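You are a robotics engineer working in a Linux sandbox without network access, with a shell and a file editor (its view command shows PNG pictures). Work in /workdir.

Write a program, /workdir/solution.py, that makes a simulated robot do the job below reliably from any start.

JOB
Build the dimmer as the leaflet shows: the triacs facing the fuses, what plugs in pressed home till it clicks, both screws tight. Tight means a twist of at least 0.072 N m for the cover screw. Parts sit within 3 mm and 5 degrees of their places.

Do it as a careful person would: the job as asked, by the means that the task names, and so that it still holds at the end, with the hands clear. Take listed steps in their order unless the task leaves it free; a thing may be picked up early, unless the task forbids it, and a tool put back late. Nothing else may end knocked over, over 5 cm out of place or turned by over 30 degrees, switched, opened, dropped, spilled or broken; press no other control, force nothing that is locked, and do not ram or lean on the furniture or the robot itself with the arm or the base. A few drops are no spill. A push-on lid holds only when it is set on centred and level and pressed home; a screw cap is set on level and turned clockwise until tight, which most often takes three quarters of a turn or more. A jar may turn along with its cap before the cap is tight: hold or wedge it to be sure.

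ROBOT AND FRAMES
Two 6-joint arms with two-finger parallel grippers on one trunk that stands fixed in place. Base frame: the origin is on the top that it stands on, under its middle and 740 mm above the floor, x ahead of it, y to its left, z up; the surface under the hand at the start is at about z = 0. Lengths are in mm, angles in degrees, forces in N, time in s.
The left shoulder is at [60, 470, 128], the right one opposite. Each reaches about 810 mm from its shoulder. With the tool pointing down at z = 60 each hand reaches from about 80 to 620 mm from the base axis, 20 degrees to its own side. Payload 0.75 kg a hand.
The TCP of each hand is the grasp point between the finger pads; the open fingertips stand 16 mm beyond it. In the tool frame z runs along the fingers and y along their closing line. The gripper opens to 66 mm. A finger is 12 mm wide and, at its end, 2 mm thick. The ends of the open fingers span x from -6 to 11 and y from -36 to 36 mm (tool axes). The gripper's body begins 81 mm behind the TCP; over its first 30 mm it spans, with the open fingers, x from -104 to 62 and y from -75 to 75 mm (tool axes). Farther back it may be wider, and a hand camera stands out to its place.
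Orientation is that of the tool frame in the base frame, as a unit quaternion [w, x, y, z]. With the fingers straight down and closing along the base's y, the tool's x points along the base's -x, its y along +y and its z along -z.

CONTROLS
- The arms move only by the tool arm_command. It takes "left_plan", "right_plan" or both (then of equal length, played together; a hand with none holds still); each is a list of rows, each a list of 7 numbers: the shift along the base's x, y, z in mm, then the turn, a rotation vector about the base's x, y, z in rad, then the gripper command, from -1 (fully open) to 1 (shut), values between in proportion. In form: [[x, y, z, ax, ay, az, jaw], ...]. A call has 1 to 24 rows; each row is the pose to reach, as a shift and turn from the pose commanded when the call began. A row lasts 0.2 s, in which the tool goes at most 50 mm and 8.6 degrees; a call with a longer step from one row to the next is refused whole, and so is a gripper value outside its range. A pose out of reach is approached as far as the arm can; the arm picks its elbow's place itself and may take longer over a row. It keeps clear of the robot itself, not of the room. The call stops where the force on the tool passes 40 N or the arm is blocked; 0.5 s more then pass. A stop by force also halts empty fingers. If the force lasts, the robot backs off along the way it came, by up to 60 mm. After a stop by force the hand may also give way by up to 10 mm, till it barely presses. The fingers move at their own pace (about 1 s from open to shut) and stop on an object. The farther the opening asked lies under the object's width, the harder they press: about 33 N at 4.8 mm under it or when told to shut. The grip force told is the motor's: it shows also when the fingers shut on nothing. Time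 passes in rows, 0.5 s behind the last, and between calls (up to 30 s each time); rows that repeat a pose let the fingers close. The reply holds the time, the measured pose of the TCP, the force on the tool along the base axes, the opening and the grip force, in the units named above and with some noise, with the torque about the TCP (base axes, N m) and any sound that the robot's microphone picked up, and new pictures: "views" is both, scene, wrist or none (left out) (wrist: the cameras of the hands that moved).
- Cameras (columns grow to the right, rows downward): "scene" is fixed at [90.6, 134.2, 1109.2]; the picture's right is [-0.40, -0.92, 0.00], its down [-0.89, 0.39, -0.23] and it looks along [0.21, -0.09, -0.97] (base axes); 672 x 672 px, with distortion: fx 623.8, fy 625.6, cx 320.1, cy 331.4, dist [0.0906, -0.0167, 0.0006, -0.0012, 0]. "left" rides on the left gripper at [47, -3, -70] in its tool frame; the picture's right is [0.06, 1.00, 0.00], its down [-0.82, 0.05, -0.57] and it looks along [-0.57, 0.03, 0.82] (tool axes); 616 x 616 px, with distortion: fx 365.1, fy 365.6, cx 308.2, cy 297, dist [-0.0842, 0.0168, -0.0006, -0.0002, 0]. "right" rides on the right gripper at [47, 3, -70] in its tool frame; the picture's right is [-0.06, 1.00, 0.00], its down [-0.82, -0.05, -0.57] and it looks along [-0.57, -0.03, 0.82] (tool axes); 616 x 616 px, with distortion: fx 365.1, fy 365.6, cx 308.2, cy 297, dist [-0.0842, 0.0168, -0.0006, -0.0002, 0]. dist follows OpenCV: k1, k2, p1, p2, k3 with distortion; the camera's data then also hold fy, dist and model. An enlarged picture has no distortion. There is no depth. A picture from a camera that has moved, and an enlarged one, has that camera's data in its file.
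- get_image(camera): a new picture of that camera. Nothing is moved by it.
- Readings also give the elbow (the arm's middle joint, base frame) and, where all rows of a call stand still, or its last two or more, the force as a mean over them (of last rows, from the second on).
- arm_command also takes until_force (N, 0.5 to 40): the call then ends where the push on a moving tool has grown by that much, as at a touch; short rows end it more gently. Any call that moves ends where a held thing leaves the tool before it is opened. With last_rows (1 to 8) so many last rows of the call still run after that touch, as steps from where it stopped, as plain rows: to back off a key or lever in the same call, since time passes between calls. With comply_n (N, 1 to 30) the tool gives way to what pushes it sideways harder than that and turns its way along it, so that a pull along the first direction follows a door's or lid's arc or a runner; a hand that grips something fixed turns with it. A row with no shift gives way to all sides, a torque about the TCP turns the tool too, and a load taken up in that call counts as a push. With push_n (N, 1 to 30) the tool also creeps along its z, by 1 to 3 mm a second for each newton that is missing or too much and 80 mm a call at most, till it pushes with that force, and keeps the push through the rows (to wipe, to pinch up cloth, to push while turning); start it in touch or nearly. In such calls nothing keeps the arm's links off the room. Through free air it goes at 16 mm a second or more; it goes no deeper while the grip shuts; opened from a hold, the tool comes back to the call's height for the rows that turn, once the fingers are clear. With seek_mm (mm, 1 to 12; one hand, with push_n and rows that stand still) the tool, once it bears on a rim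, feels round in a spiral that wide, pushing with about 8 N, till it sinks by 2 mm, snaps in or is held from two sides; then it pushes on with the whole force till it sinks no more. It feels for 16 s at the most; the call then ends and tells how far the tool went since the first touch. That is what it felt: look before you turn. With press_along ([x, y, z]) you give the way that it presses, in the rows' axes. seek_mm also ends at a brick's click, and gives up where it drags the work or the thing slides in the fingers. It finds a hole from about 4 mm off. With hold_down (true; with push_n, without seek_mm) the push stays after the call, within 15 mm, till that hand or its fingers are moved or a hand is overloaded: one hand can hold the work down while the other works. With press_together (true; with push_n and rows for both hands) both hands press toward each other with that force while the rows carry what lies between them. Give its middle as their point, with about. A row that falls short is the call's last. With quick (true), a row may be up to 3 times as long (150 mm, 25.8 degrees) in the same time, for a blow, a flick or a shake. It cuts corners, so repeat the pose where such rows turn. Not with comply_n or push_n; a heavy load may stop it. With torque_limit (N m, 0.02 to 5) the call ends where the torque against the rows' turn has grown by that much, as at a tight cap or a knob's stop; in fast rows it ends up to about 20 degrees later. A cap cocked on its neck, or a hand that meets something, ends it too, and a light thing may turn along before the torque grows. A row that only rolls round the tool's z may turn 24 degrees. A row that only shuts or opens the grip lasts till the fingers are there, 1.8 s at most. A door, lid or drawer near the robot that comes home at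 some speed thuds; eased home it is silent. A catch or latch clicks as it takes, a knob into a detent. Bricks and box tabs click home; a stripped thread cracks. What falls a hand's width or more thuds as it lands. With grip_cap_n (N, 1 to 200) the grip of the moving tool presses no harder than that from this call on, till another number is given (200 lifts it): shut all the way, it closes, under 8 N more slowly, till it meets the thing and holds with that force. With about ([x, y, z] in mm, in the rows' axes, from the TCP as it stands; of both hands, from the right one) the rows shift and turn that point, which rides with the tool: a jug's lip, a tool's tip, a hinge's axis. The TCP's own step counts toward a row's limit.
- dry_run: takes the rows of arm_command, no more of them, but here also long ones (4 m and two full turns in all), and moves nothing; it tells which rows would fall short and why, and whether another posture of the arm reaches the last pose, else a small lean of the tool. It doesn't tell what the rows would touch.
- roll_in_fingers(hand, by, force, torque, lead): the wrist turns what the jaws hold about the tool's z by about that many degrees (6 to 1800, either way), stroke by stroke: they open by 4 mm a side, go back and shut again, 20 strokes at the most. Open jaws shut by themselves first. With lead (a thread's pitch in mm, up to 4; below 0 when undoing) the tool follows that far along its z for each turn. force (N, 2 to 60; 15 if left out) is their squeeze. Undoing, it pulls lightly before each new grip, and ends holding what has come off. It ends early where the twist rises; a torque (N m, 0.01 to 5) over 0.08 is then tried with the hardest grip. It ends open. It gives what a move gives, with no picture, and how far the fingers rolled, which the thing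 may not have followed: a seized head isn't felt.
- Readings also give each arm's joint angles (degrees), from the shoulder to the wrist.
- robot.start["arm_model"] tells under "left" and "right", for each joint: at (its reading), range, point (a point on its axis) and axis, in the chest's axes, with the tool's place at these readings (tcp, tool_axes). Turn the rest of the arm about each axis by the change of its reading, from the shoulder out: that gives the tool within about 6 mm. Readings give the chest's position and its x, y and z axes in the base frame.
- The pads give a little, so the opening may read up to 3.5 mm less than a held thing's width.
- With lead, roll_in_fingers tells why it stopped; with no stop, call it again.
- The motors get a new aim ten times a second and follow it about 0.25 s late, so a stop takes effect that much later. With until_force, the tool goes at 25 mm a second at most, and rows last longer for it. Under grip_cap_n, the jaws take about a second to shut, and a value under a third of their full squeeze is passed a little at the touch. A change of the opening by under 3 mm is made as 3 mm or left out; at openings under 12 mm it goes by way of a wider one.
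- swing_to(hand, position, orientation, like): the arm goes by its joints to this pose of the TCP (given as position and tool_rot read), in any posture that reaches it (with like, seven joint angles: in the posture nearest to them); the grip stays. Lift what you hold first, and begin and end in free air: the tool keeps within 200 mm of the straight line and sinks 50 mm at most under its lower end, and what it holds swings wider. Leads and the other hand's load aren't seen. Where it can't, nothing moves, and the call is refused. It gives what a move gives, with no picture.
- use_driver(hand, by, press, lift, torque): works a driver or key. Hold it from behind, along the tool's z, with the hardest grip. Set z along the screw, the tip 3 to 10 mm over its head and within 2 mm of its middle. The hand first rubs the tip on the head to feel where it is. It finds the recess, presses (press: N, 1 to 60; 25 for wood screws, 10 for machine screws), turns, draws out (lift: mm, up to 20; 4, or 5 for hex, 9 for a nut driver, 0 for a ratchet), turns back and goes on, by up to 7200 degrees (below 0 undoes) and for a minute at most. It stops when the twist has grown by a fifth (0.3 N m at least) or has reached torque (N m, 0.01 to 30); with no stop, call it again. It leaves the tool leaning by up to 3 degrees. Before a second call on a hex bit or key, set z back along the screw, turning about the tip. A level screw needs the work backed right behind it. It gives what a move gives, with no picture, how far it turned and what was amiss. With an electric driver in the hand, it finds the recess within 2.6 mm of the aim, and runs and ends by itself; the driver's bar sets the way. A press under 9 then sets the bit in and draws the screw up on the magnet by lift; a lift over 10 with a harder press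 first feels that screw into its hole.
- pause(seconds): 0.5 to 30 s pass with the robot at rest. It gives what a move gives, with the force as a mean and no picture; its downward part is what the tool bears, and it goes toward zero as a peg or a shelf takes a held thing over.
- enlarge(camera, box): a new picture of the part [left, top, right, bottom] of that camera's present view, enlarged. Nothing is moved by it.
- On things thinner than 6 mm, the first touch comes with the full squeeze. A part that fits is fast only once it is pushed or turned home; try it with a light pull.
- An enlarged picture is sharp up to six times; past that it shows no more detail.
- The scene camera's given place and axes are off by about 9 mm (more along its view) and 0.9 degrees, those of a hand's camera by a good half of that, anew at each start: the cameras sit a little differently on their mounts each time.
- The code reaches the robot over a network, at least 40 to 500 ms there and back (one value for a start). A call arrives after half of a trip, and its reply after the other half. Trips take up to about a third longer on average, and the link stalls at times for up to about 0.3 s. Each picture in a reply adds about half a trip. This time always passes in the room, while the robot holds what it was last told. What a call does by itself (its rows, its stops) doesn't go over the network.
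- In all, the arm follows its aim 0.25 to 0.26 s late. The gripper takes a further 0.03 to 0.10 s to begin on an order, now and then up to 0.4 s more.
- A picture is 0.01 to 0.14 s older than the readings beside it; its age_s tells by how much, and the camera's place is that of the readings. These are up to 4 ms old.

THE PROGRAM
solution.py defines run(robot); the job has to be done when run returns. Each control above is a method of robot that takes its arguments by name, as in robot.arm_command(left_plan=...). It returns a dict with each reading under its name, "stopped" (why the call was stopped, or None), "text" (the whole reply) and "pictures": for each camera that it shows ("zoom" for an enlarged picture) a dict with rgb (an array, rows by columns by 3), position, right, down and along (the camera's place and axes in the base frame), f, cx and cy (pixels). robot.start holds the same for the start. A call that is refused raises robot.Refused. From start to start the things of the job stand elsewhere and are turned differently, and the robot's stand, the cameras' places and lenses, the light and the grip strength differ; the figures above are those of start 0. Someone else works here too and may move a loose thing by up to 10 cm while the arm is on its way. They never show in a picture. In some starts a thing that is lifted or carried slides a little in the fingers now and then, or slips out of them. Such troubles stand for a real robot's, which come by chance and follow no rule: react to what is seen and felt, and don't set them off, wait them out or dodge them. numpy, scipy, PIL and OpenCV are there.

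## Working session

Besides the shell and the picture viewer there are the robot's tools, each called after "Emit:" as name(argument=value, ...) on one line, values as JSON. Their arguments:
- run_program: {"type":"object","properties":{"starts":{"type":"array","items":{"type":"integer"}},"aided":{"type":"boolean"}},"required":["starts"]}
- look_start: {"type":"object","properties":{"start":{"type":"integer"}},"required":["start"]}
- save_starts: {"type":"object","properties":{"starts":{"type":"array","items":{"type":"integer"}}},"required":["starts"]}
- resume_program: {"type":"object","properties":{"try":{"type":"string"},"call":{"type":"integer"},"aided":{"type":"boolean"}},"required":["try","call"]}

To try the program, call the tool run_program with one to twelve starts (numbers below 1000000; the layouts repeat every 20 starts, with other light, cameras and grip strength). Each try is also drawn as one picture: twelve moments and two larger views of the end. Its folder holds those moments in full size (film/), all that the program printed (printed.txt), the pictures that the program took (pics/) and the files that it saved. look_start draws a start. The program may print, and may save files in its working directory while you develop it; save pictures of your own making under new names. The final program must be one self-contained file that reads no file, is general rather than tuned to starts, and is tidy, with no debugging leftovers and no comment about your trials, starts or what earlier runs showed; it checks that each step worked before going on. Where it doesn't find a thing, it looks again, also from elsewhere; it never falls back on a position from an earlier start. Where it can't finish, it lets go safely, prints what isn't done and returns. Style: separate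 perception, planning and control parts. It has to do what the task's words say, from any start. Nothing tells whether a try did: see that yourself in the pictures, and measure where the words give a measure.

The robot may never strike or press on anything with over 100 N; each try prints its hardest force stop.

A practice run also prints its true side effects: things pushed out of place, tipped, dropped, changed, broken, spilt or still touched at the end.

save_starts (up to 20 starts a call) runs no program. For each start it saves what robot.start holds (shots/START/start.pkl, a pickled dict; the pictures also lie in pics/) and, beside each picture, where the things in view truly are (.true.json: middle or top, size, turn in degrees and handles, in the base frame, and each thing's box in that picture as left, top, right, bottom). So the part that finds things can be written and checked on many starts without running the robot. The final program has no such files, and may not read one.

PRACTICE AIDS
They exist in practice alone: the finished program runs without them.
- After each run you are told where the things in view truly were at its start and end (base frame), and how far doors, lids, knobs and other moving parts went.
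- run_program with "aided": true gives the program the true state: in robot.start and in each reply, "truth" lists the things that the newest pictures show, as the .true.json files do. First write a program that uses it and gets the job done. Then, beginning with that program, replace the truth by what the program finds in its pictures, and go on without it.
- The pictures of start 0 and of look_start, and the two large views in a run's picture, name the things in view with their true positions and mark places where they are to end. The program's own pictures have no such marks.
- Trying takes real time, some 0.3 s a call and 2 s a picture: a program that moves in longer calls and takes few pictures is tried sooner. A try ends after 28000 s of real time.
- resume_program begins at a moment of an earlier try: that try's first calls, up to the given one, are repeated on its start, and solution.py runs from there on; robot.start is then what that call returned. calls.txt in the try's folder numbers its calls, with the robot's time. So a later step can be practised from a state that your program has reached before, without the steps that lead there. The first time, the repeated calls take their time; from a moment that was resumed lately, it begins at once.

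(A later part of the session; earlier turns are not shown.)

```bash
cd /workdir && cat src/f_finding.py src/h_world.py
```

```text
# ======================================================================================
# Perception, part 2: finding things on the table
# ======================================================================================

WORK_AREA = np.array([[-20.0, -380.0], [660.0, 640.0]])


def balanced(view):
    """The view with its colour cast and uneven light taken out, judged by the table top."""
    shrink = min(1.0, 0.25 / view.scale(view.on_level(view.size / 2, 0.0)[0]))
    tones = tone(cv2.resize(view.rgb, None, fx=shrink, fy=shrink, interpolation=cv2.INTER_AREA))
    light, hue = tones.mean(2), np.dstack([tones @ WARMTH, tones @ (-0.5, 1.0, -0.5)])
    plausible = (light > 4.1) & (np.abs(hue - (-0.22, 0.02)) < (0.2, 0.07)).all(2)
    if plausible.mean() < 0.03:
        return view
    edges = [np.arange(-0.45, 0.0, 0.01), np.arange(-0.06, 0.1, 0.01)]
    votes = cv2.GaussianBlur(np.histogram2d(*hue[plausible].T, edges)[0], (0, 0), 2.0)
    usual = np.array([edge[k] for edge, k in zip(edges, np.unravel_index(votes.argmax(), votes.shape))])
    expected, table = usual, np.median(tones[plausible], axis=0)
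    for _ in range(4):
        bare = (plausible & (np.abs(hue - expected) < (0.05, 0.03)).all(2) & (light > table.mean(-1) - 0.25))
        weight = cv2.GaussianBlur(bare.astype(np.float32), (0, 0), 12)[..., None] + 1e-3
        table = (cv2.GaussianBlur(tones * bare[..., None], (0, 0), 12) + 1e-3 * table) / weight
        expected = np.dstack([table @ WARMTH, table @ (-0.5, 1.0, -0.5)])
    gain = cv2.resize(np.float32(TABLE / (np.exp(table) - 18.0)), view.size)
    return view.remade(cv2.multiply(view.rgb, gain, dtype=cv2.CV_8U), view.focal, view.centre)


def mismatch(rgb, colour, dimmest=0.45, brightest=1.35):
    """How unlike a colour the pixels are, allowing for light and shade."""
    colour, ones = np.asarray(colour, np.float32), np.ones(3, np.float32)
    gain = np.float32(np.clip((rgb @ ones) / (colour @ ones), dimmest, brightest))
    return np.sqrt((tone(rgb) - tone(colour * gain[..., None])) ** 2 @ ones)


def shows(rgb, colour, shiny=False):
    """Which pixels of a balanced picture show this colour rather than the table."""
    dark = np.sum(colour, axis=-1) < 110
    vivid = np.minimum(np.ptp(tone(colour), axis=-1) / 0.8, 1.0)
    dimmest = np.where(dark, 0.0, np.where(shiny, 0.25, 0.5 - 0.15 * vivid))
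    unlike = np.minimum(*(mismatch(rgb, np.add(colour, glare * vivid[..., None] ** 2), dimmest, np.where(dark | shiny, 2.0, 1.5))
                          for glare in (0, 18)))
    return unlike < np.minimum(0.17 + 0.13 * vivid, mismatch(rgb, TABLE, 0.35) + 0.1 * dark)


def coverage(view, kind, pose, others):
    """How well a thing's colours fill its outline at a pose, with bare table around it (0 to 1)."""
    pixels = view.project(apply(pose, kind.corners))
    low, high = pixels.min(0), pixels.max(0)
    rim = min(norm(high - low) / 7, 8 * view.scale(pose[:3, 3]))
    grid = np.stack(np.meshgrid(*np.linspace(low - rim, high + rim, 36).T), -1)
    rays = view.rays(grid)
    _, colour, shiny, owner = cast(view.pose[:3, 3], rays, [(kind.solids, pose), *others])
    seen, framed = sample(view.rgb, grid).reshape(-1, 3), view.contains(grid).ravel()
    own, bare = (owner == 0) & framed, (owner < 0) & framed
    spilt = (mismatch(seen[bare], TABLE, 0.3) > 0.13).sum()
    filled = shows(seen[own], colour[own], shiny[own])
    if kind is SCREW:
        _, behind, _, ground = cast(view.pose[:3, 3], rays[own], others)
        filled &= (ground < 0) | (mismatch(seen[own], behind, 0.65, np.where(behind.sum(1) < 110, 1.7, 1.35)) > 0.13)
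    return filled.sum() / max(own.sum() + 0.6 * spilt, 120)


def exposure(view, kind, pose, others):
    """The share of a thing that is within the picture and not hidden."""
    eye, points = view.pose[:3, 3], apply(pose, kind.skin[::len(kind.skin) // 40 + 1])
    framed = view.contains(view.project(points), 3) & (apply(inverse(view.pose), points)[:, 2] > 0)
    if not framed.any():
        return 0.0
    distance = np.linalg.norm(points[framed] - eye, axis=1)
    return (cast(eye, (points[framed] - eye) / distance[:, None], others)[0] > distance - 3).sum() / len(points)


def colour_spots(view, colour, breadth):
    """Rays to the middles of the patches of a colour that have about a breadth, and how well each matches it."""
    small = view.around(view.on_level(view.size / 2, 0.0)[0], 1e4, 24.0 / breadth)
    mask = np.uint8(shows(small.rgb, colour, colour == STEEL))
    if colour == GREY:
        mask[mismatch(small.rgb, GREY, 0.7) > mismatch(small.rgb, BEIGE, 0.3)] = 0
    for shape, pose in view.fingers:
        for solid in shape:
            cv2.fillConvexPoly(mask, cv2.convexHull(np.int32(small.project(apply(pose, solid.points)))), 0)
    mask = cv2.morphologyEx(mask, cv2.MORPH_OPEN, np.ones((3, 3), np.uint8))
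    mask = cv2.morphologyEx(mask, cv2.MORPH_CLOSE, cv2.getStructuringElement(cv2.MORPH_ELLIPSE, (9, 9)))
    _, _, stats, middles = cv2.connectedComponentsWithStats(mask)
    scales = np.array([small.scale(point) for point in small.on_level(middles, 0.0)])
    match = 1 - np.abs(np.log2(np.sqrt(stats[:, cv2.CC_STAT_AREA]) / (scales * breadth)))
    match[0] = 0.0
    return small.rays(middles)[match > 0], match[match > 0]


RESTING = spread((6, 6, 0.1), (0.15, 0.15, 10))


def swung(poses, angles):
    return [frame(rot_z(angle)[:3, :3] @ pose[:3, :3], pose[:3, 3]) for pose in poses for angle in angles]


def track(view, kind, guess, others, reach, swing=6.0, sigma=RESTING, drop=0.0):
    """Measures a resting thing that is within `reach` mm of a guess (and `drop` mm in height)."""
    view = view.around(guess[:3, 3], kind.radius + reach)
    pose, step, scale = guess, reach / 4, view.scale(guess[:3, 3])
    if kind.turns == 0 and abs(guess[2, 2]) > 0.9:
        swing, sigma = 0.0, np.r_[sigma[:5], 1e-3]
    while True:
        trials = swung(slides(pose, np.eye(3), 4 * step, step), np.unique(np.linspace(-swing, swing, 5)))
        trials = [moved(trial, height * UP) for trial in trials for height in np.unique(np.linspace(-drop, drop, 3))]
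        pose, _ = search_edges(view, kind.solids, pose, trials, max(1.5, 0.8 * step * scale), others)
        if step * scale < 3.0:
            return fit_edges(view, kind.solids, pose, sigma, others, 4.0)
        step, swing, drop = step / 3, swing / 2, drop / 2


def track_either(view, kind, guess, *arguments):
    """As track, but a large thing, whose outline is alike after a half turn, is tried both ways round."""
    middle = apply(guess, (kind.corners.min(0) + kind.corners.max(0)) / 2)
    return max((track(view, kind, turned(guess, rot_z(turn), middle), *arguments)
                for turn in (0, 180)[:1 + (kind in (BASE, *LARGE))]), key=lambda fit: fit.count)


def track_held(view, kind, guess, others, basis):
    """Measures a thing between the fingers, whose pads lie at a basis; it takes clear signs to believe that it slid."""
    view = view.around(guess[:3, 3], kind.radius + 12)

    def refit(slips, width, sigma, reach):
        pose, _ = search_edges(view, kind.solids, guess, [basis @ slip @ inverse(basis) @ guess for slip in slips], width, others)
        return fit_edges(view, kind.solids, pose, sigma, others, reach, basis)

    firm = spread((0.6, 0.3, 0.6), (1.0, 1.5, 1.0))
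    if kind is SCREW:
        best = refit([shift(x / 4, y / 4) for x, y in itertools.product(range(-12, 13), range(-2, 3))], 1.5, firm, 3)
    else:
        best = fit_edges(view, kind.solids, guess, firm, others, 6, basis)
        for step in (1.0, 3.0) if best.quality < 0.7 else ():
            slips = [shift(x, 0, z) @ rot_y(angle * min(3.0, 60 / kind.radius))
                     for x, z, angle in itertools.product(np.arange(-4, 5) * step, repeat=3)]
            fit = refit(slips, max(1.5, 0.7 * step * view.scale(guess[:3, 3])), spread((1.5, 0.4, 1.5), (1.5, 5, 1.5)), 4 + 2 * step)
            if fit.quality > best.quality + 0.14 and fit.count > best.count:
                best = fit
    if kind is DRIVER:
        rocking = itertools.product(np.arange(-6, 6.1, 0.3), repeat=2)
        trials = [best.pose @ turned(np.eye(4), rot_y(a) @ rot_x(b), 88 * UP) for a, b in rocking]
        pose, _ = search_edges(view, kind.solids, best.pose, trials, 1.5, others)
        best = fit_edges(view, kind.solids, pose, spread(1.5, 3), others, 3, basis)
    elif kind.turns == 0:
        best.pose = frame(aligning(guess[:3, 2], best.pose[:3, 2])[:3, :3] @ guess[:3, :3], best.pose[:3, 3])
    return best


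def seated(view, kind, expected, others):
    """The pose of a thing if a close view shows it to sit where it is expected, else None."""
    fit = track(view, kind, expected, others, 1.6, 0.0, spread((2, 2, 1), 2))
    P('  seated', round(fit.quality, 2), fit.pose[:3, 3] - expected[:3, 3], round(angle_between(fit.pose[:3, 2], expected[:3, 2]), 1)) #dev
    SHOW('seated', view, kind, fit.pose, others) #dev
    level = angle_between(fit.pose[:3, 2], expected[:3, 2]) < (2 if kind in LARGE else 6)
    return fit.pose if fit.quality > 0.4 and gap(fit.pose, expected)[0] < 3.5 and level else None


def recognise(view, kind, rest, key_point, spot, others):
    """The likeliest pose of a thing that lies in a given way with its key colour at a spot, and its score."""
    step = max(1.5, kind.radius / 16)
    view = view.around(spot, 2 * kind.radius, 3.0 / step)
    upright = abs(rest[2, 2]) > 0.9
    period = 360 // kind.turns if upright and kind.turns else 1 if upright else 180 if kind.flips else 360
    rated = []
    for yaw in range(0, period, 30):
        poses = [moved(pose, (spot - apply(pose, key_point)) * (1, 1, 0))
                 for pose in swung([rest], (yaw - 10, yaw, yaw + 10))]
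        trials = [trial for pose in poses for trial in slides(pose, np.eye(3), 3 * step, step)]
        pose, score = search_edges(view, kind.solids, poses[1], trials, 2.2, others)
        rated.append((score * coverage(view, kind, pose, others), pose))
    best = (0.0, rest)
    for score, pose in sorted(rated, key=lambda pair: -pair[0])[:3]:
        if score > 0.1:
            fit = track_either(view, kind, pose, others, 2 * step)
            best = max(best, (math.sqrt(fit.quality) * coverage(view, kind, fit.pose, others), fit.pose),
                       key=lambda pair: pair[0])
    return best


def creases(view, kind, pose, others):
    """The length (mm) of the edges within a thing's outline that a close view shows, less that of those it lacks."""
    scale = view.scale(pose[:3, 3])
    outline = Outline(view, kind.solids, pose, others, 0.4 * scale, 4000, 0.0)
    if not len(outline.points):
        return 0.0
    pixels, normals = outline.seen(view, pose)
    beside = view.rays([pixels - 0.5 * scale * normals, pixels + 0.5 * scale * normals])
    inner = (cast(view.pose[:3, 3], beside, [(kind.solids, pose), *others])[3].reshape(2, -1) == 0).all(0)
    profiles = sample(view.tones(0.7), pixels + np.linspace(-0.7, 0.7, 15)[:, None, None] * scale * normals)
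    total = 0.0
    for edge in np.unique(outline.edges[inner]):
        along = inner & (outline.edges == edge)
        if along.sum() > 7:
            steps = np.linalg.norm(np.median(profiles[3:, along] - profiles[:-3, along], axis=1), axis=1)
            strength = steps[1:-1][(steps[1:-1] >= steps[:-2]) & (steps[1:-1] >= steps[2:])].max(initial=0.0)
            total += 0.4 * along.sum() * np.clip(strength / 0.035 - 1.0, -1.0, 1.0)
    return total


def rate_twins(view, kind, pose, others):
    """Measures a resting thing in a close view as each of its look-alike poses; gives their scores and poses."""
    view = view.around(pose[:3, 3], kind.radius + 3, 9.0)
    fits = [fit_edges(view, kind.solids, pose @ twin, spread((3, 3, 2), (0.5, 0.5, 5)), others, 9.0) for twin in kind.twins]
    return np.array([creases(view, kind, fit.pose, others) + 10 * fit.quality for fit in fits]), fits


def strange_spots(view, others, colour, height, breadth):
    """Where a colour shows that the known things don't account for: clearness, point, and the level under it."""
    eye, (rays, clearness) = view.pose[:3, 3], colour_spots(view, colour, breadth)
    depth, behind, shiny, owner = cast(eye, rays, others)
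    strange = ~((owner >= 0) & (shows(behind, colour) | shiny)) & (rays[:, 2] < -0.5)
    for ray, distance, clear, index in zip(rays[strange], depth[strange], clearness[strange], owner[strange]):
        ground = max(eye[2] + distance * ray[2], 0.0)
        flat = index >= 0 and any(others[index][0] is kind.solids for kind in FLAT)
        for level in () if ground > 70 else (0.0, ground) if flat else (0.0,):
            spot = eye + ray * (level + height - eye[2]) / ray[2]
            if (((spot[:2] > WORK_AREA[0]) & (spot[:2] < WORK_AREA[1])).all()
                    and all(norm(spot[:2] - middle) > radius for middle, radius in FEET)):
                yield clear * -ray[2], spot, level


def suspects(sights, colour, height, breadth):
    """Spots at which several views agree on a strange colour, the clearest first, each with its best view.

    Each sight is a balanced view with the things known to be in it.
    """
    spots = [(*spot, sight) for sight in sights for spot in strange_spots(*sight, colour, height, breadth)]
    groups = []
    for clear, spot, level, sight in sorted(spots, key=lambda entry: -entry[0]):
        near = [group for group in groups if norm(group[1] - spot) < 0.4 * breadth + 2 and abs(group[2] - level) < 2]
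        if near:
            near[0][0].setdefault(id(sight), clear)
        else:
            groups.append(({id(sight): clear}, spot, level, sight))
    return [group[1:] for group in sorted(groups, key=lambda group: -sum(sorted(group[0].values())[-3:]))]


def evidence(sights, kind, pose):
    """How well the views that should show a thing at a pose do show it (0 to 1)."""
    scores, weights = [], []
    for view, others in sights:
        share = exposure(view, kind, pose, others)
        if share > 0.3:
            scores.append(coverage(view, kind, pose, others))
            weights.append(share ** 2 * view.scale(pose[:3, 3]))
    return np.dot(scores, weights) / (sum(weights) + 0.05)


def detect(sights, kind, usual=True):
    """Scores and poses of what may be further things of a kind, the likeliest spots first."""
    count = 1 if usual else None
    for colour, key_point, breadth in kind.keys[:count]:
        for spot, level, (view, others) in suspects(sights, colour, apply(kind.rests[0], key_point)[2], breadth)[:8]:
            score, pose = max((recognise(view, kind, moved(rest, level * UP), key_point, spot, others)
                               for rest in kind.rests[:count]), key=lambda pair: pair[0])
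            if score > 0.2:
                yield (score + 2 * evidence(sights, kind, pose)) / 3, pose


# ======================================================================================
# Perception, part 4: what is known to be on the table
# ======================================================================================

STOCK = {BASE: 1, BOARD: 1, COVER: 1, HOLDER: 1, BLOCK: 1, DRIVER: 1, FUSE: 2, CHOKE: 2, CAPACITOR: 2, RELAY: 1, TRIAC: 2,
         TERMINAL: 2, SCREW: 2, KNOB: 2}
GRID_CORNER, GRID_SIZE, CELL = np.array([-200, -720]), np.array([1000, 1480]), 4


class Thing:
    """A thing and its pose; one that is held or fitted rides on its carrier."""

    def __init__(self, kind, pose):
        self.kind, self.carrier, self.local = kind, None, pose
        self.settled = len(kind.twins) == 1

    @property
    def pose(self):
        return self.local if self.carrier is None else self.carrier.pose @ self.local

    @pose.setter
    def pose(self, pose):
        self.local = from_twist(to_twist(pose if self.carrier is None else inverse(self.carrier.pose) @ pose))

    @property
    def root(self):
        """The lowest of the things that this one is fitted to."""
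        return self.carrier.root if isinstance(self.carrier, Thing) else self

    def ride(self, carrier):
        pose, self.carrier = self.pose, carrier
        self.pose = pose

    def come_loose(self):
        """From now on the thing lies by itself, and which way round has to be seen afresh."""
        self.ride(None)
        self.settled = len(self.kind.twins) == 1

    def overlaps(self, other):
        """Whether a good part of this thing lies inside another."""
        points = apply(inverse(other.pose) @ self.pose, 0.85 * self.kind.skin[::len(self.kind.skin) // 60 + 1])
        inside = [(points @ solid.planes[:, :3].T + solid.planes[:, 3] < 0).all(1) for solid in other.kind.solids]
        return np.any(inside, axis=0).mean() > 0.15 or norm(self.pose[:3, 3] - other.pose[:3, 3]) < 6


class World:
    """The things recognised so far, and the cells of the table that are known to bear nothing else.

    mirages: things that a close look did not bear out; tried: the grasps already tried for the present step.
    """

    def __init__(self):
        self.things, self.mirages, self.tried = [], [], []
        self.bare = np.zeros(GRID_SIZE // CELL, bool)

    def all_of(self, kind):
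        return [thing for thing in self.things if thing.kind is kind]

    def loose(self, kind):
        return [thing for thing in self.all_of(kind) if thing.carrier is None]

    def topmost(self):
        """The uppermost large part of the dimmer as it stands."""
        return next(thing for kind in (COVER, BOARD, BASE) for thing in self.all_of(kind) if thing.root.kind is BASE)

    def missing(self, kind):
        return STOCK[kind] - len(self.all_of(kind))

    def doubt(self, thing):
        self.things.remove(thing)
        self.mirages.append(thing)

    def scene(self, view, *left_out):
        """What a view should show, apart from some things."""
        return [(thing.kind.solids, thing.pose) for thing in self.things if thing not in left_out] + view.fingers

    def sights(self, views, *left_out):
        return [(view, self.scene(view, *left_out)) for view in views]

    def discover(self, views, usual=True):
        """Looks in balanced views for what is missing: large things first, as small ones may lie on them."""
        for kinds in ((BOARD, COVER, HOLDER, BLOCK, DRIVER), (FUSE, CHOKE, CAPACITOR, RELAY, TRIAC, TERMINAL, KNOB), (SCREW,)):
            found = [(score, Thing(kind, pose)) for kind in filter(self.missing, kinds)
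                     for score, pose in detect(self.sights(views), kind, usual)]
            for score, thing in sorted(found, key=lambda pair: -pair[0]):
                P('  cand', thing.kind.name, round(score, 2), thing.pose[:3, 3], self.missing(thing.kind), any(map(thing.overlaps, self.things))) #dev
                doubts = sum(other.kind is thing.kind and gap(other.pose, thing.pose)[0] < 8 for other in self.mirages)
                if score > 0.42 and doubts < 2 and self.missing(thing.kind) and not any(map(thing.overlaps, self.things)):
                    self.things.append(thing)

    def take_stock(self, views, unusual=True):
        """Drops the loose things that balanced views show to be gone, and looks for whatever is missing."""
        for thing in [thing for thing in self.things if thing.carrier is None and thing.kind is not BASE]:
            sights = self.sights(views, thing)
            if (any(exposure(view, thing.kind, thing.pose, others) > 0.8 for view, others in sights)
                    and evidence(sights, thing.kind, thing.pose) < 0.2):
                P('  gone', thing.kind.name, thing.pose[:3, 3]) #dev
                self.things.remove(thing)
        for usual in (True, False)[:1 + unusual]:
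            self.discover(views, usual)
        for view in views:
            self.note_bare(view)

    def note_bare(self, view):
        """Marks the cells at which a balanced view shows the table or a known thing."""
        cells = np.dstack([*(np.indices(self.bare.shape) + 0.5) * CELL + GRID_CORNER[:, None, None], 0.0 * self.bare])
        eye, pixels = view.pose[:3, 3], view.project(cells)
        distance = np.linalg.norm(cells - eye, axis=-1)
        seen = view.contains(pixels, 2) & (eye[2] > 0.7 * distance) & (apply(inverse(view.pose), cells)[..., 2] > 0)
        self.bare |= seen & (mismatch(sample(view.rgb, pixels), TABLE, 0.45) < 0.13)
        seen &= ~self.bare
        scene = self.scene(view)
        owner = cast(eye, (cells[seen] - eye) / distance[seen][:, None], scene)[3]
        self.bare[seen] = (owner >= 0) & (owner < len(scene) - len(view.fingers))

    def strange_heights(self):
        """How high whatever else there is may rise, judged by its breadth; one value a mm."""
        strange = cv2.morphologyEx(np.uint8(~self.bare), cv2.MORPH_OPEN, np.ones((2, 2), np.uint8))
        strange = cv2.morphologyEx(strange, cv2.MORPH_CLOSE, np.ones((5, 5), np.uint8))
        inside = np.minimum(cv2.distanceTransform(strange, cv2.DIST_L2, 3), 100) * CELL
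        heights = np.where(inside > 0, np.minimum(6 + 1.5 * inside, 100), 0)
        return np.kron(heights, np.ones((CELL, CELL))).astype(np.float32)
```

```bash
cd /workdir && cat src/i_planning.py src/d_kinematics.py
```

```text
# ======================================================================================
# Planning, part 1: room for the hand
# ======================================================================================

WIDEST = 66.0
PARKED = np.array([0.0, -15.0, 92.0, 0.0, 103.0, 0.0])


class Trouble(Exception):
    """A step did not go as planned; it may be tried again."""


class Probe:
    """Points on the hand and its load, in the tool's frame; those far from the fingertips want more room."""

    FINGER = np.vstack([solid.skin(spacing) for solid, spacing in zip(finger_shape(0)[2:], (2.5, 6))])
    BODY = np.vstack([solid.skin(9) for solid in hand_shape()])

    def __init__(self, opening, load=None):
        finger = self.FINGER + (0, opening / 2, 0)
        points = np.vstack([finger, finger * (1, -1, 1), self.BODY])
        far = 16 - points[:, 2]
        if load is not None:
            points = np.vstack([points, apply(load.local, load.kind.skin)])
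            far = np.r_[far, np.zeros(len(load.kind.skin))]
        self.points, self.grades, self.lifts = points, np.searchsorted((25, 60), far), 0.5 + 0.05 * far
        self.marks = points[np.r_[points.argmin(0), points.argmax(0)]]

    def lowest(self, tool):
        return (self.points @ tool[2, :3]).min() + tool[2, 3]


class Terrain:
    """The height of everything that one arm has to keep off, grown sideways by a series of margins."""

    MARGINS = (1, 2, 4, 7, 11)

    def __init__(self, world, arm, *left_out):
        outlines = [apply(thing.pose, solid.points) for thing in world.things for solid in thing.kind.solids
                    if solid.solid and thing not in left_out]
        outlines += [solid.points for solid in arm.fixtures()]
        heights = np.zeros(GRID_SIZE, np.float32)
        for points in sorted(outlines, key=lambda points: points[:, 2].max()):
            corners = cv2.convexHull(np.int32((points[:, 1::-1] - GRID_CORNER[::-1] - 0.5) * 16))
            cv2.fillConvexPoly(heights, corners, float(points[:, 2].max()), shift=4)
        heights = np.maximum(heights, world.strange_heights())
        self.layers = np.array([cv2.dilate(heights, cv2.getStructuringElement(cv2.MORPH_ELLIPSE, (2 * r + 1, 2 * r + 1)))
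                                for r in self.MARGINS])

    def under(self, points, grades):
        cells = np.clip(points[:, :2] - GRID_CORNER, 0, GRID_SIZE - 1).astype(int)
        return self.layers[grades, cells[:, 0], cells[:, 1]]

    def clearance(self, probe, tool, extra=0):
        """How far the hand could sink at a pose; `extra` (0 to 2) asks for wider margins."""
        points = apply(tool, probe.points)
        return (points[:, 2] - probe.lifts - self.under(points, probe.grades + extra)).min()


def raised(arm, tool, rise):
    """Joint angles that lift the tool from a pose, as straight up as the arm's reach lets them."""
    outward = unit((tool[:3, 3] - SHOULDERS[arm.side]) * (1, 1, 0))
    for share in (0.0, -0.15, 0.15, -0.3, 0.3, -0.5, 0.5, -0.8, 0.8):
        higher = arm.reach(moved(tool, rise * (UP + share * outward)))
        if higher is not None:
            return higher
    return None


def tucked(arm, joints):
    """The same posture with the hand at a middle distance from the shoulder, where it can swing freely."""
    tool = forward(arm.side, joints)
    outward = (tool[:3, 3] - SHOULDERS[arm.side]) * (1, 1, 0)
    for radius in (280, 330, 380, 430, 480):
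        nearer = arm.reach(moved(tool, unit(outward) * radius - outward))
        if nearer is not None:
            return nearer
    return joints


def stations(arm, probe, joints):
    """Postures by which the hand may leave or reach one: ever higher over it, and drawn in to where it swings freely."""
    tool, over = forward(arm.side, joints), [joints]
    for rise in np.subtract((30, 55, 80, 105, 130, 160, 200), probe.lowest(tool)):
        if rise > 0:
            higher = raised(arm, tool, rise)
            over.append(over[-1] - (0, 4, 0, 0, 0, 0) if higher is None else higher)
    return [*over, *(tucked(arm, each) for each in over), *(over[-1] + (swing, 0, 0, 0, 0, 0) for swing in (-9, 9)),
            np.r_[joints[0], PARKED[1:5], joints[5]]]


def cheapest_path(costs, goal, passable):
    """The nodes after the first on the cheapest way to a goal; asks whether a leg is passable only when that matters."""
    costs, passable = costs.copy(), functools.cache(passable)
    while True:
        distances, onward = dijkstra(costs, indices=goal, return_predecessors=True)
        if distances[0] == math.inf:
            return None
        path = [0]
        while path[-1] != goal:
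            path.append(onward[path[-1]])
        blocked = next((leg for leg in zip(path, path[1:]) if not passable(*leg)), None)
        if blocked is None:
            return path[1:]
        costs[blocked] = costs[blocked[::-1]] = math.inf


def route(arm, terrain, probe, start, goal):
    """Waypoints in joint space; the farther the hand is aside from both ends of its way, the more room it keeps."""
    ends = [forward(arm.side, joints) for joints in (start, goal)]
    marks = np.array([apply(end, probe.marks) for end in ends])
    least = [min(terrain.clearance(probe, end), 0.0) - 0.5 for end in ends]
    first = stations(arm, probe, start)
    nodes = np.array(first + stations(arm, probe, goal))

    def free(joints, bands):
        tool = forward(arm.side, joints)
        aside = np.linalg.norm((apply(tool, probe.marks) - marks)[..., :2], axis=2).max(1)
        extra = np.searchsorted(bands, aside.min())
        return (terrain.clearance(probe, tool, extra) > (least[aside.argmin()], 10, 18)[extra]
                and (extra < 2 or arm.clear_of_post(joints)))

    def passable(bands, i, j):
        legs = np.linspace(nodes[i], nodes[j], 2 + int(np.abs(nodes[j] - nodes[i]).max() / 1.5))
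        return all(free(joints, bands) for joints in (*legs[::-4], *legs))

    far = np.array([norm((forward(arm.side, joints)[:3, 3] - SHOULDERS[arm.side])[:2]) > 530 for joints in nodes])
    steps = nodes[:, None] - nodes
    wide_swings = (far | far[:, None]) & (np.abs(steps[..., 0]) > 30)
    costs = 12 + np.linalg.norm(steps * (1, 1, 1, 0.6, 0.6, 0.4), axis=2) + 150 * wide_swings
    for bands in ((7, 25), (25, 60)):
        path = cheapest_path(costs, len(first), functools.partial(passable, bands))
        if path:
            return list(nodes[path])
    raise Trouble("no free way")


def posture(side, point, out, aside, roll):
    """An orientation of the tool over a point: leaning outward and aside, and rolled about its fingers."""
    return rot_z(heading(point - SHOULDERS[side])) @ rot_x(aside) @ rot_y(-out) @ rot_z(roll) @ rot_y(180)


def viewpoints(arm, terrain, point, distance):
    """Joint angles at which the hand camera sees a point from a distance, each with its line of sight."""
    probe, found = Probe(WIDEST), []
    for angles in itertools.product((-15, 0, 15, 30, 45, 60), (-25, 0, 25), range(-150, 151, 30)):
        turn = posture(arm.side, point, *angles)
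        camera = turn @ arm.calibration.mount @ arm.calibration.told
        sight = camera[:3, :3] @ unit((0, -0.25, 1))
        tool = moved(turn, point - distance * sight - camera[:3, 3])
        joints = arm.reach(tool)
        if joints is not None and terrain.clearance(probe, tool, 2) > 20:
            found.append((joints, sight))
    return found


# ======================================================================================
# Planning, part 2: grasps, and the moves that bring a thing to its seat
# ======================================================================================

PINCH = np.array([3.6, 0.0, 11.0])
TIP_CORNERS = np.array([[-1.4, 0.0, 16.0], [8.6, 0.0, 16.0]])
LEANS = (0, -10, 10, -20, 20, -30, 30, -35, 35, -40, 40, -45, 45, -50, 50, -55)

Move = collections.namedtuple("Move", "cost arm hold opening target final")


def lean_of(tool):
    return angle_between(tool[:3, 2], -UP)


def grasps(kind, pose, steepest, aside):
    """Tool poses that pinch a resting thing across a level span, each with that span and a cost."""
    if kind.turns:
        closings = [(s * pose[:3, k], span, 8 * k) for k, span in enumerate(kind.spans) for s in SIDES
                    if span and abs(pose[2, k]) < 0.2]
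    elif abs(pose[2, 2]) > 0.9:
        closings = [(rot_z(angle)[:3, 0], kind.spans[0], 0) for angle in range(0, 360, 15)]
    else:
        closings = [(s * np.cross(pose[:3, 2], UP), kind.spans[0], 0) for s in SIDES]
    floor = apply(pose, kind.corners)[:, 2].min()
    for (closing, span, cost), lean in itertools.product(closings, LEANS):
        if abs(lean) <= steepest:
            turn = rot_z(heading(closing) - 90) @ rot_y(180 - lean)
            tool = moved(turn, apply(pose, kind.pinch) + aside * np.cross(closing, UP) - apply(turn, PINCH))
            yield moved(tool, max(0.0, floor + 1.2 - apply(tool, TIP_CORNERS)[:, 2].min()) * UP), span, cost


class Planner:
    """Chooses the next move for one thing: onto its seat if it can be, else to a better rest on the table."""

    def __init__(self, world, arms, thing):
        self.world, self.arms, self.thing, self.kind = world, arms, thing, thing.kind
        self.terrain = functools.cache(lambda arm, *left_out: Terrain(world, arm, *left_out))
        self.probe, self.known = functools.cache(Probe), {}

    def strain(self, arm, tool, opening, *left_out):
        """What it costs to have the open hand at a pose: nothing with room all round, infinite if it can't be."""
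        key = (arm, opening, left_out, (tool.round(2) + 0.0).tobytes())
            self.known[key] = math.inf
            joints, terrain, probe = arm.reach(tool), self.terrain(arm, *left_out), self.probe(opening)
            if (joints is not None and terrain.clearance(probe, tool) > 0 and arm.reach(moved(tool, 45 * UP)) is not None
                    and terrain.clearance(probe, tool, 2) > -100 and arm.permitted(joints, probe)):
                cramped = sum(terrain.clearance(probe, tool, extra) < 0 for extra in (1, 2))
                margins = np.minimum(joints - arm.offsets - LOWEST, HIGHEST - joints + arm.offsets)
                self.known[key] = 7 * cramped + np.maximum((5, 5, 14, 10, 14, 8) - margins, 0).sum()

    def holds(self, arm, pose, steepest, *left_out, asides=(0,)):
        """The ways to pick the thing up at a pose: cost, the thing's pose in the hand, and the opening before."""
        if self.thing.carrier is arm and not left_out:
            return [(0.0, self.thing.local, arm.opening + 14)]
        found = []
        for aside in asides:
            for tool, span, cost in grasps(self.kind, pose, steepest, aside):
                strain, opening = min((self.strain(arm, tool, span + spare, *left_out) + toll, span + spare)
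                                      for spare, toll in ((14, 0), (7, 9)))
                cost += sum(30 for other in self.world.tried if all(np.less(gap(other, tool), (15, 25))))
                if strain < math.inf:
                    found.append((strain + cost + 0.12 * lean_of(tool) + 2 * abs(aside), inverse(tool) @ pose, opening))
        return found

    def pairings(self, arm, holds, target, steepest, final):
        """The moves that carry the thing to a target pose, or to one that looks the same."""
        targets = target @ np.array(self.kind.symmetries)
        slant = 0.4 if final and self.kind is FUSE else 0.07
        for cost, hold, opening in holds:
            tools = targets @ inverse(hold)
            upright = (np.abs(tools[:, 2, 1]) < slant) & (-tools[:, 2, 2] > math.cos(math.radians(steepest)))
            for alike, tool in zip(targets[upright], tools[upright]):
                strain = self.strain(arm, tool, self.kind.span(hold) + 6, self.thing)
                if strain < math.inf:
                    yield Move(cost + strain + (0.3 if final else 0.1) * lean_of(tool), arm, hold, opening, alike, final)

    def onto_seat(self, pose, seat, goal, *left_out):
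        arm, steepest = self.arms[0], 55 if self.kind is SCREW else seat.steepest
        holds = self.holds(arm, pose, steepest, *left_out)
        return min(self.pairings(arm, holds, goal, seat.steepest, True), key=lambda move: move.cost, default=None)

    def spots(self, arm):
        """Free places on the table within an arm's reach, the best for the left arm first."""
        heights = self.terrain(arm, self.thing).layers[0]
        room = cv2.distanceTransform(np.uint8(heights < 0.5), cv2.DIST_L2, 3)[::20, ::20].ravel()
        places = np.indices(heights[::20, ::20].shape).reshape(2, -1).T * 20 + GRID_CORNER
        own, left = (np.linalg.norm(places - SHOULDERS[side][:2], axis=1) for side in (arm.side, "left"))
        near = np.linalg.norm(places - self.thing.pose[:2, 3], axis=1)
        costs = 0.3 * np.maximum(75 - room, 0) + 0.08 * np.maximum(np.abs(left - 370) - 70, 0) + 0.02 * near
        usable = (room > min(self.kind.radius + 8, 66)) & (own < 650) & (near > 15)
        return sorted(zip(costs[usable], map(tuple, places[usable])))

    def promising(self, pose, seat, goal):
        """Whether the left arm could go on from a rest: onto the seat, or by tipping the thing a quarter turn."""
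        if self.onto_seat(pose, seat, goal, self.thing):
            return True
        return tilt(self.kind, pose, goal) > 85 and any(
            inverse(hold)[2, 2] < -0.6 or (pose[2, 2] < -0.9 and abs(inverse(hold)[2, 2]) < 0.8)
            for _, hold, _ in self.holds(self.arms[0], pose, 55, self.thing))

    def onto_table(self, arm, rests, seat, goal):
        """The cheapest of the first few moves that leave the thing at a promising rest."""
        steepest, found = 55 if self.kind.radius < 50 else 31, []
        for share in (0.0, 0.27, 0.45):
            aside = share * min(self.kind.radius, 22)
            holds = self.holds(arm, self.thing.pose, steepest, asides={-aside, aside})
            if holds:
                break
        terrain, tried = self.terrain(arm, self.thing), 0
        for cost, spot in self.spots(arm) if holds else ():
            for rest, yaw in itertools.product(rests, range(0, 360, 20)):
                target = shift(*spot) @ rot_z(yaw) @ rest
                if terrain.under(apply(target, self.kind.skin), 3).max() < 0.5:
                    tried += 1
                    move = min(self.pairings(arm, holds, target, steepest, False), key=lambda move: move.cost, default=None)
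                    if move and self.promising(target, seat, goal):
                        found.append(move._replace(cost=move.cost + cost))
            if len(found) > 12 or tried > 1500:
                break
        return min(found, key=lambda move: move.cost, default=None)

    def next_move(self, seat, goal):
        move, now = self.onto_seat(self.thing.pose, seat, goal), tilt(self.kind, self.thing.pose, goal)
        tilts = {rest.tobytes(): round(tilt(self.kind, rest, goal) / 45) for rest in self.kind.rests}
        for level, arm in itertools.product(sorted(set(tilts.values())), self.arms):
            if move is None and now / 45 - 2.5 < level < now / 45 + 0.5:
                move = self.onto_table(arm, [rest for rest in self.kind.rests if tilts[rest.tobytes()] == level], seat, goal)
        return move

    def drag(self, holder, seat, goal):
        """A move that draws the holder, with the thing on it, a short way to where the thing can be taken."""
        arm, helper = self.arms[0], Planner(self.world, self.arms, holder)
        holds = sorted(helper.holds(arm, holder.pose, 30, asides=(-22, 22)), key=lambda hold: hold[0])
        outward = heading(holder.pose[:3, 3] - SHOULDERS[arm.side])
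        for length, turn in itertools.product((38, 28, 18), (0, -20, 20, -40, 40, -60, 60)):
            way = length * rot_z(outward + turn)[:3, 0]
            swept = np.vstack([apply(moved(holder.pose, share * way), holder.kind.skin) for share in (0.5, 1.0)])
            if (self.terrain(arm, self.thing, holder).under(swept, 1).max() < 0.5
                    and self.onto_seat(moved(self.thing.pose, way), seat, goal, self.thing, holder)):
                for cost, hold, opening in holds:
                    if all(self.strain(arm, moved(holder.pose, share * way) @ inverse(hold), opening, self.thing, holder)
                           < math.inf for share in (0.5, 1.0)):
                        return Move(cost, arm, hold, opening, moved(holder.pose, way), False)
        return None

    def poke(self):
        """A pose of the shut fingertips on the thing's top, aslant to any ribs on it."""
        pose, arm = self.thing.pose, self.arms[0]
        top = np.r_[pose[:2, 3], apply(pose, self.kind.corners)[:, 2].max()]
        turns = [rot_z(heading(self.thing.carrier.pose[:3, 0]) + yaw) @ rot_x(aside) @ rot_y(180 - lean)
                 for yaw in (45, 135, 225, 315) for lean in (0, -8, 8, -16, 16) for aside in (0, -8, 8)]
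        tools = [moved(turn, top - apply(turn, TIP_CORNERS.mean(0))) for turn in turns]
        return min(tools, key=lambda tool: min(self.strain(arm, moved(tool, -2 * UP), 0.0, self.thing), 500) + lean_of(tool))

    def swivel(self):
        """A pose of the tool at which the held screwdriver would lie along the fingers with its tip on free table."""
        arm, found = self.arms[0], []
        terrain, probe = self.terrain(arm, self.thing), self.probe(arm.opening)
        slant = rot_y(180 + math.copysign(60, self.thing.local[0, 2]))
        length = norm(apply(self.thing.local, DRIVER_TIP) - PINCH)
        for _, spot in self.spots(arm):
            for yaw in range(0, 360, 20):
                end = shift(*spot, 0.7) @ rot_z(yaw) @ slant @ shift(*-PINCH - length * UP)
                start = moved(end, (*spot, 1) - apply(end @ self.thing.local, DRIVER_TIP))
                joints = [arm.reach(tool) for tool in (start, end, moved(start, 40 * UP))]
                if (all(each is not None and arm.permitted(each, probe) for each in joints)
                        and min(terrain.clearance(probe, tool, 2) for tool in (start, end)) > 10
                        and terrain.under(apply(end, PINCH + np.outer(np.arange(0, length, 5), UP)), 4).max() < 1):
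                    found.append((sum(abs(each[3]) + abs(each[4] - 70) for each in joints), end))
            if len(found) > 60:
                break
        return min(found, key=lambda pair: pair[0], default=(0, None))[1], length

    def driver_grasp(self, pose):
        """The hold on the screwdriver at a pose that is most nearly along it, from behind."""
        arm = self.arms[0]
        holds = [(cost + 150 * hold[2, 2], hold, opening) for cost, hold, opening in self.holds(arm, pose, 55, self.thing)
                 if hold[2, 2] < -0.45]
        if not holds:
            raise Trouble("no way to take the screwdriver")
        cost, hold, opening = min(holds, key=lambda entry: entry[0])
        return Move(cost, arm, hold, opening, pose, False)


def tilt(kind, pose, goal):
    """By how many degrees a thing has to be tipped to stand as it does at its goal."""
    return min(angle_between(pose[2, :3], (goal @ alike)[2, :3]) for alike in kind.symmetries)


# ======================================================================================
# Kinematics of one arm (waist, shoulder, elbow, forearm roll, wrist pitch, wrist roll)
# ======================================================================================

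UPPER_ARM, UPPER_ARM_BEND, FOREARM, HAND_LENGTH = 305.85, 11.227, 300.0, 199.7
SHOULDERS = {"left": np.array([60.0, 470.0, 128.0]), "right": np.array([60.0, -470.0, 128.0])}
FEET = [(np.zeros(2), 58), *((shoulder[:2], 100) for shoulder in SHOULDERS.values())]
LOWEST = np.array([-170.0, -98.0, 46.0, -165.0, 14.0, -168.0])
HIGHEST = np.array([170.0, 67.0, 172.0, 165.0, 120.0, 168.0])
WRIST_TO_TOOL = shift(HAND_LENGTH) @ rot_y(90)


def links(side, joints):
    """Poses of the waist, the elbow, the wrist and the tool."""
    waist = shift(*SHOULDERS[side]) @ rot_z(joints[0])
    elbow = waist @ rot_y(joints[1] + UPPER_ARM_BEND) @ shift(z=UPPER_ARM) @ rot_y(joints[2] - 90 - UPPER_ARM_BEND)
    wrist = elbow @ shift(FOREARM) @ rot_x(joints[3]) @ rot_y(joints[4])
    return waist, elbow, wrist, wrist @ rot_x(joints[5]) @ WRIST_TO_TOOL


def forward(side, joints):
    return links(side, joints)[3]


def backward(side, pose):
    """The elbow-up joint angles that give a tool pose, or None if it is out of reach."""
    x, y, z = pose[:3, 3] - HAND_LENGTH * pose[:3, 2] - SHOULDERS[side]
    out, far = math.hypot(x, y), math.sqrt(x * x + y * y + z * z)
    cosine = (UPPER_ARM ** 2 + far ** 2 - FOREARM ** 2) / (2 * UPPER_ARM * far)
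    if abs(cosine) > 1:
        return None
    lean = math.atan2(out, z) - math.acos(cosine)
    pitch = math.degrees(math.atan2(UPPER_ARM * math.cos(lean) - z, out - UPPER_ARM * math.sin(lean)))
    waist, shoulder = math.degrees(math.atan2(y, x)), math.degrees(lean) - UPPER_ARM_BEND
    m = (rot_z(waist) @ rot_y(pitch))[:3, :3].T @ pose[:3, :3] @ WRIST_TO_TOOL[:3, :3].T
    wrist = math.atan2(m[1, 0], -m[2, 0]), math.acos(max(-1.0, min(1.0, m[0, 0]))), math.atan2(m[0, 1], m[0, 2])
    return np.r_[waist, shoulder, pitch + 90 - shoulder, np.degrees(wrist)]


def allowed(joints):
    return joints is not None and bool(((joints > LOWEST) & (joints < HIGHEST)).all())


def jacobian(side, joints):
    """Shift (mm) and turn (rad) of the tool, in base axes, for one degree of each joint."""
    pose, columns = forward(side, joints), []
    for nudge in np.eye(6) * 0.01:
        other = forward(side, joints + nudge)
        columns.append(np.r_[other[:3, 3] - pose[:3, 3], to_twist(other @ inverse(pose))[3:]] / 0.01)
    return np.array(columns).T
```

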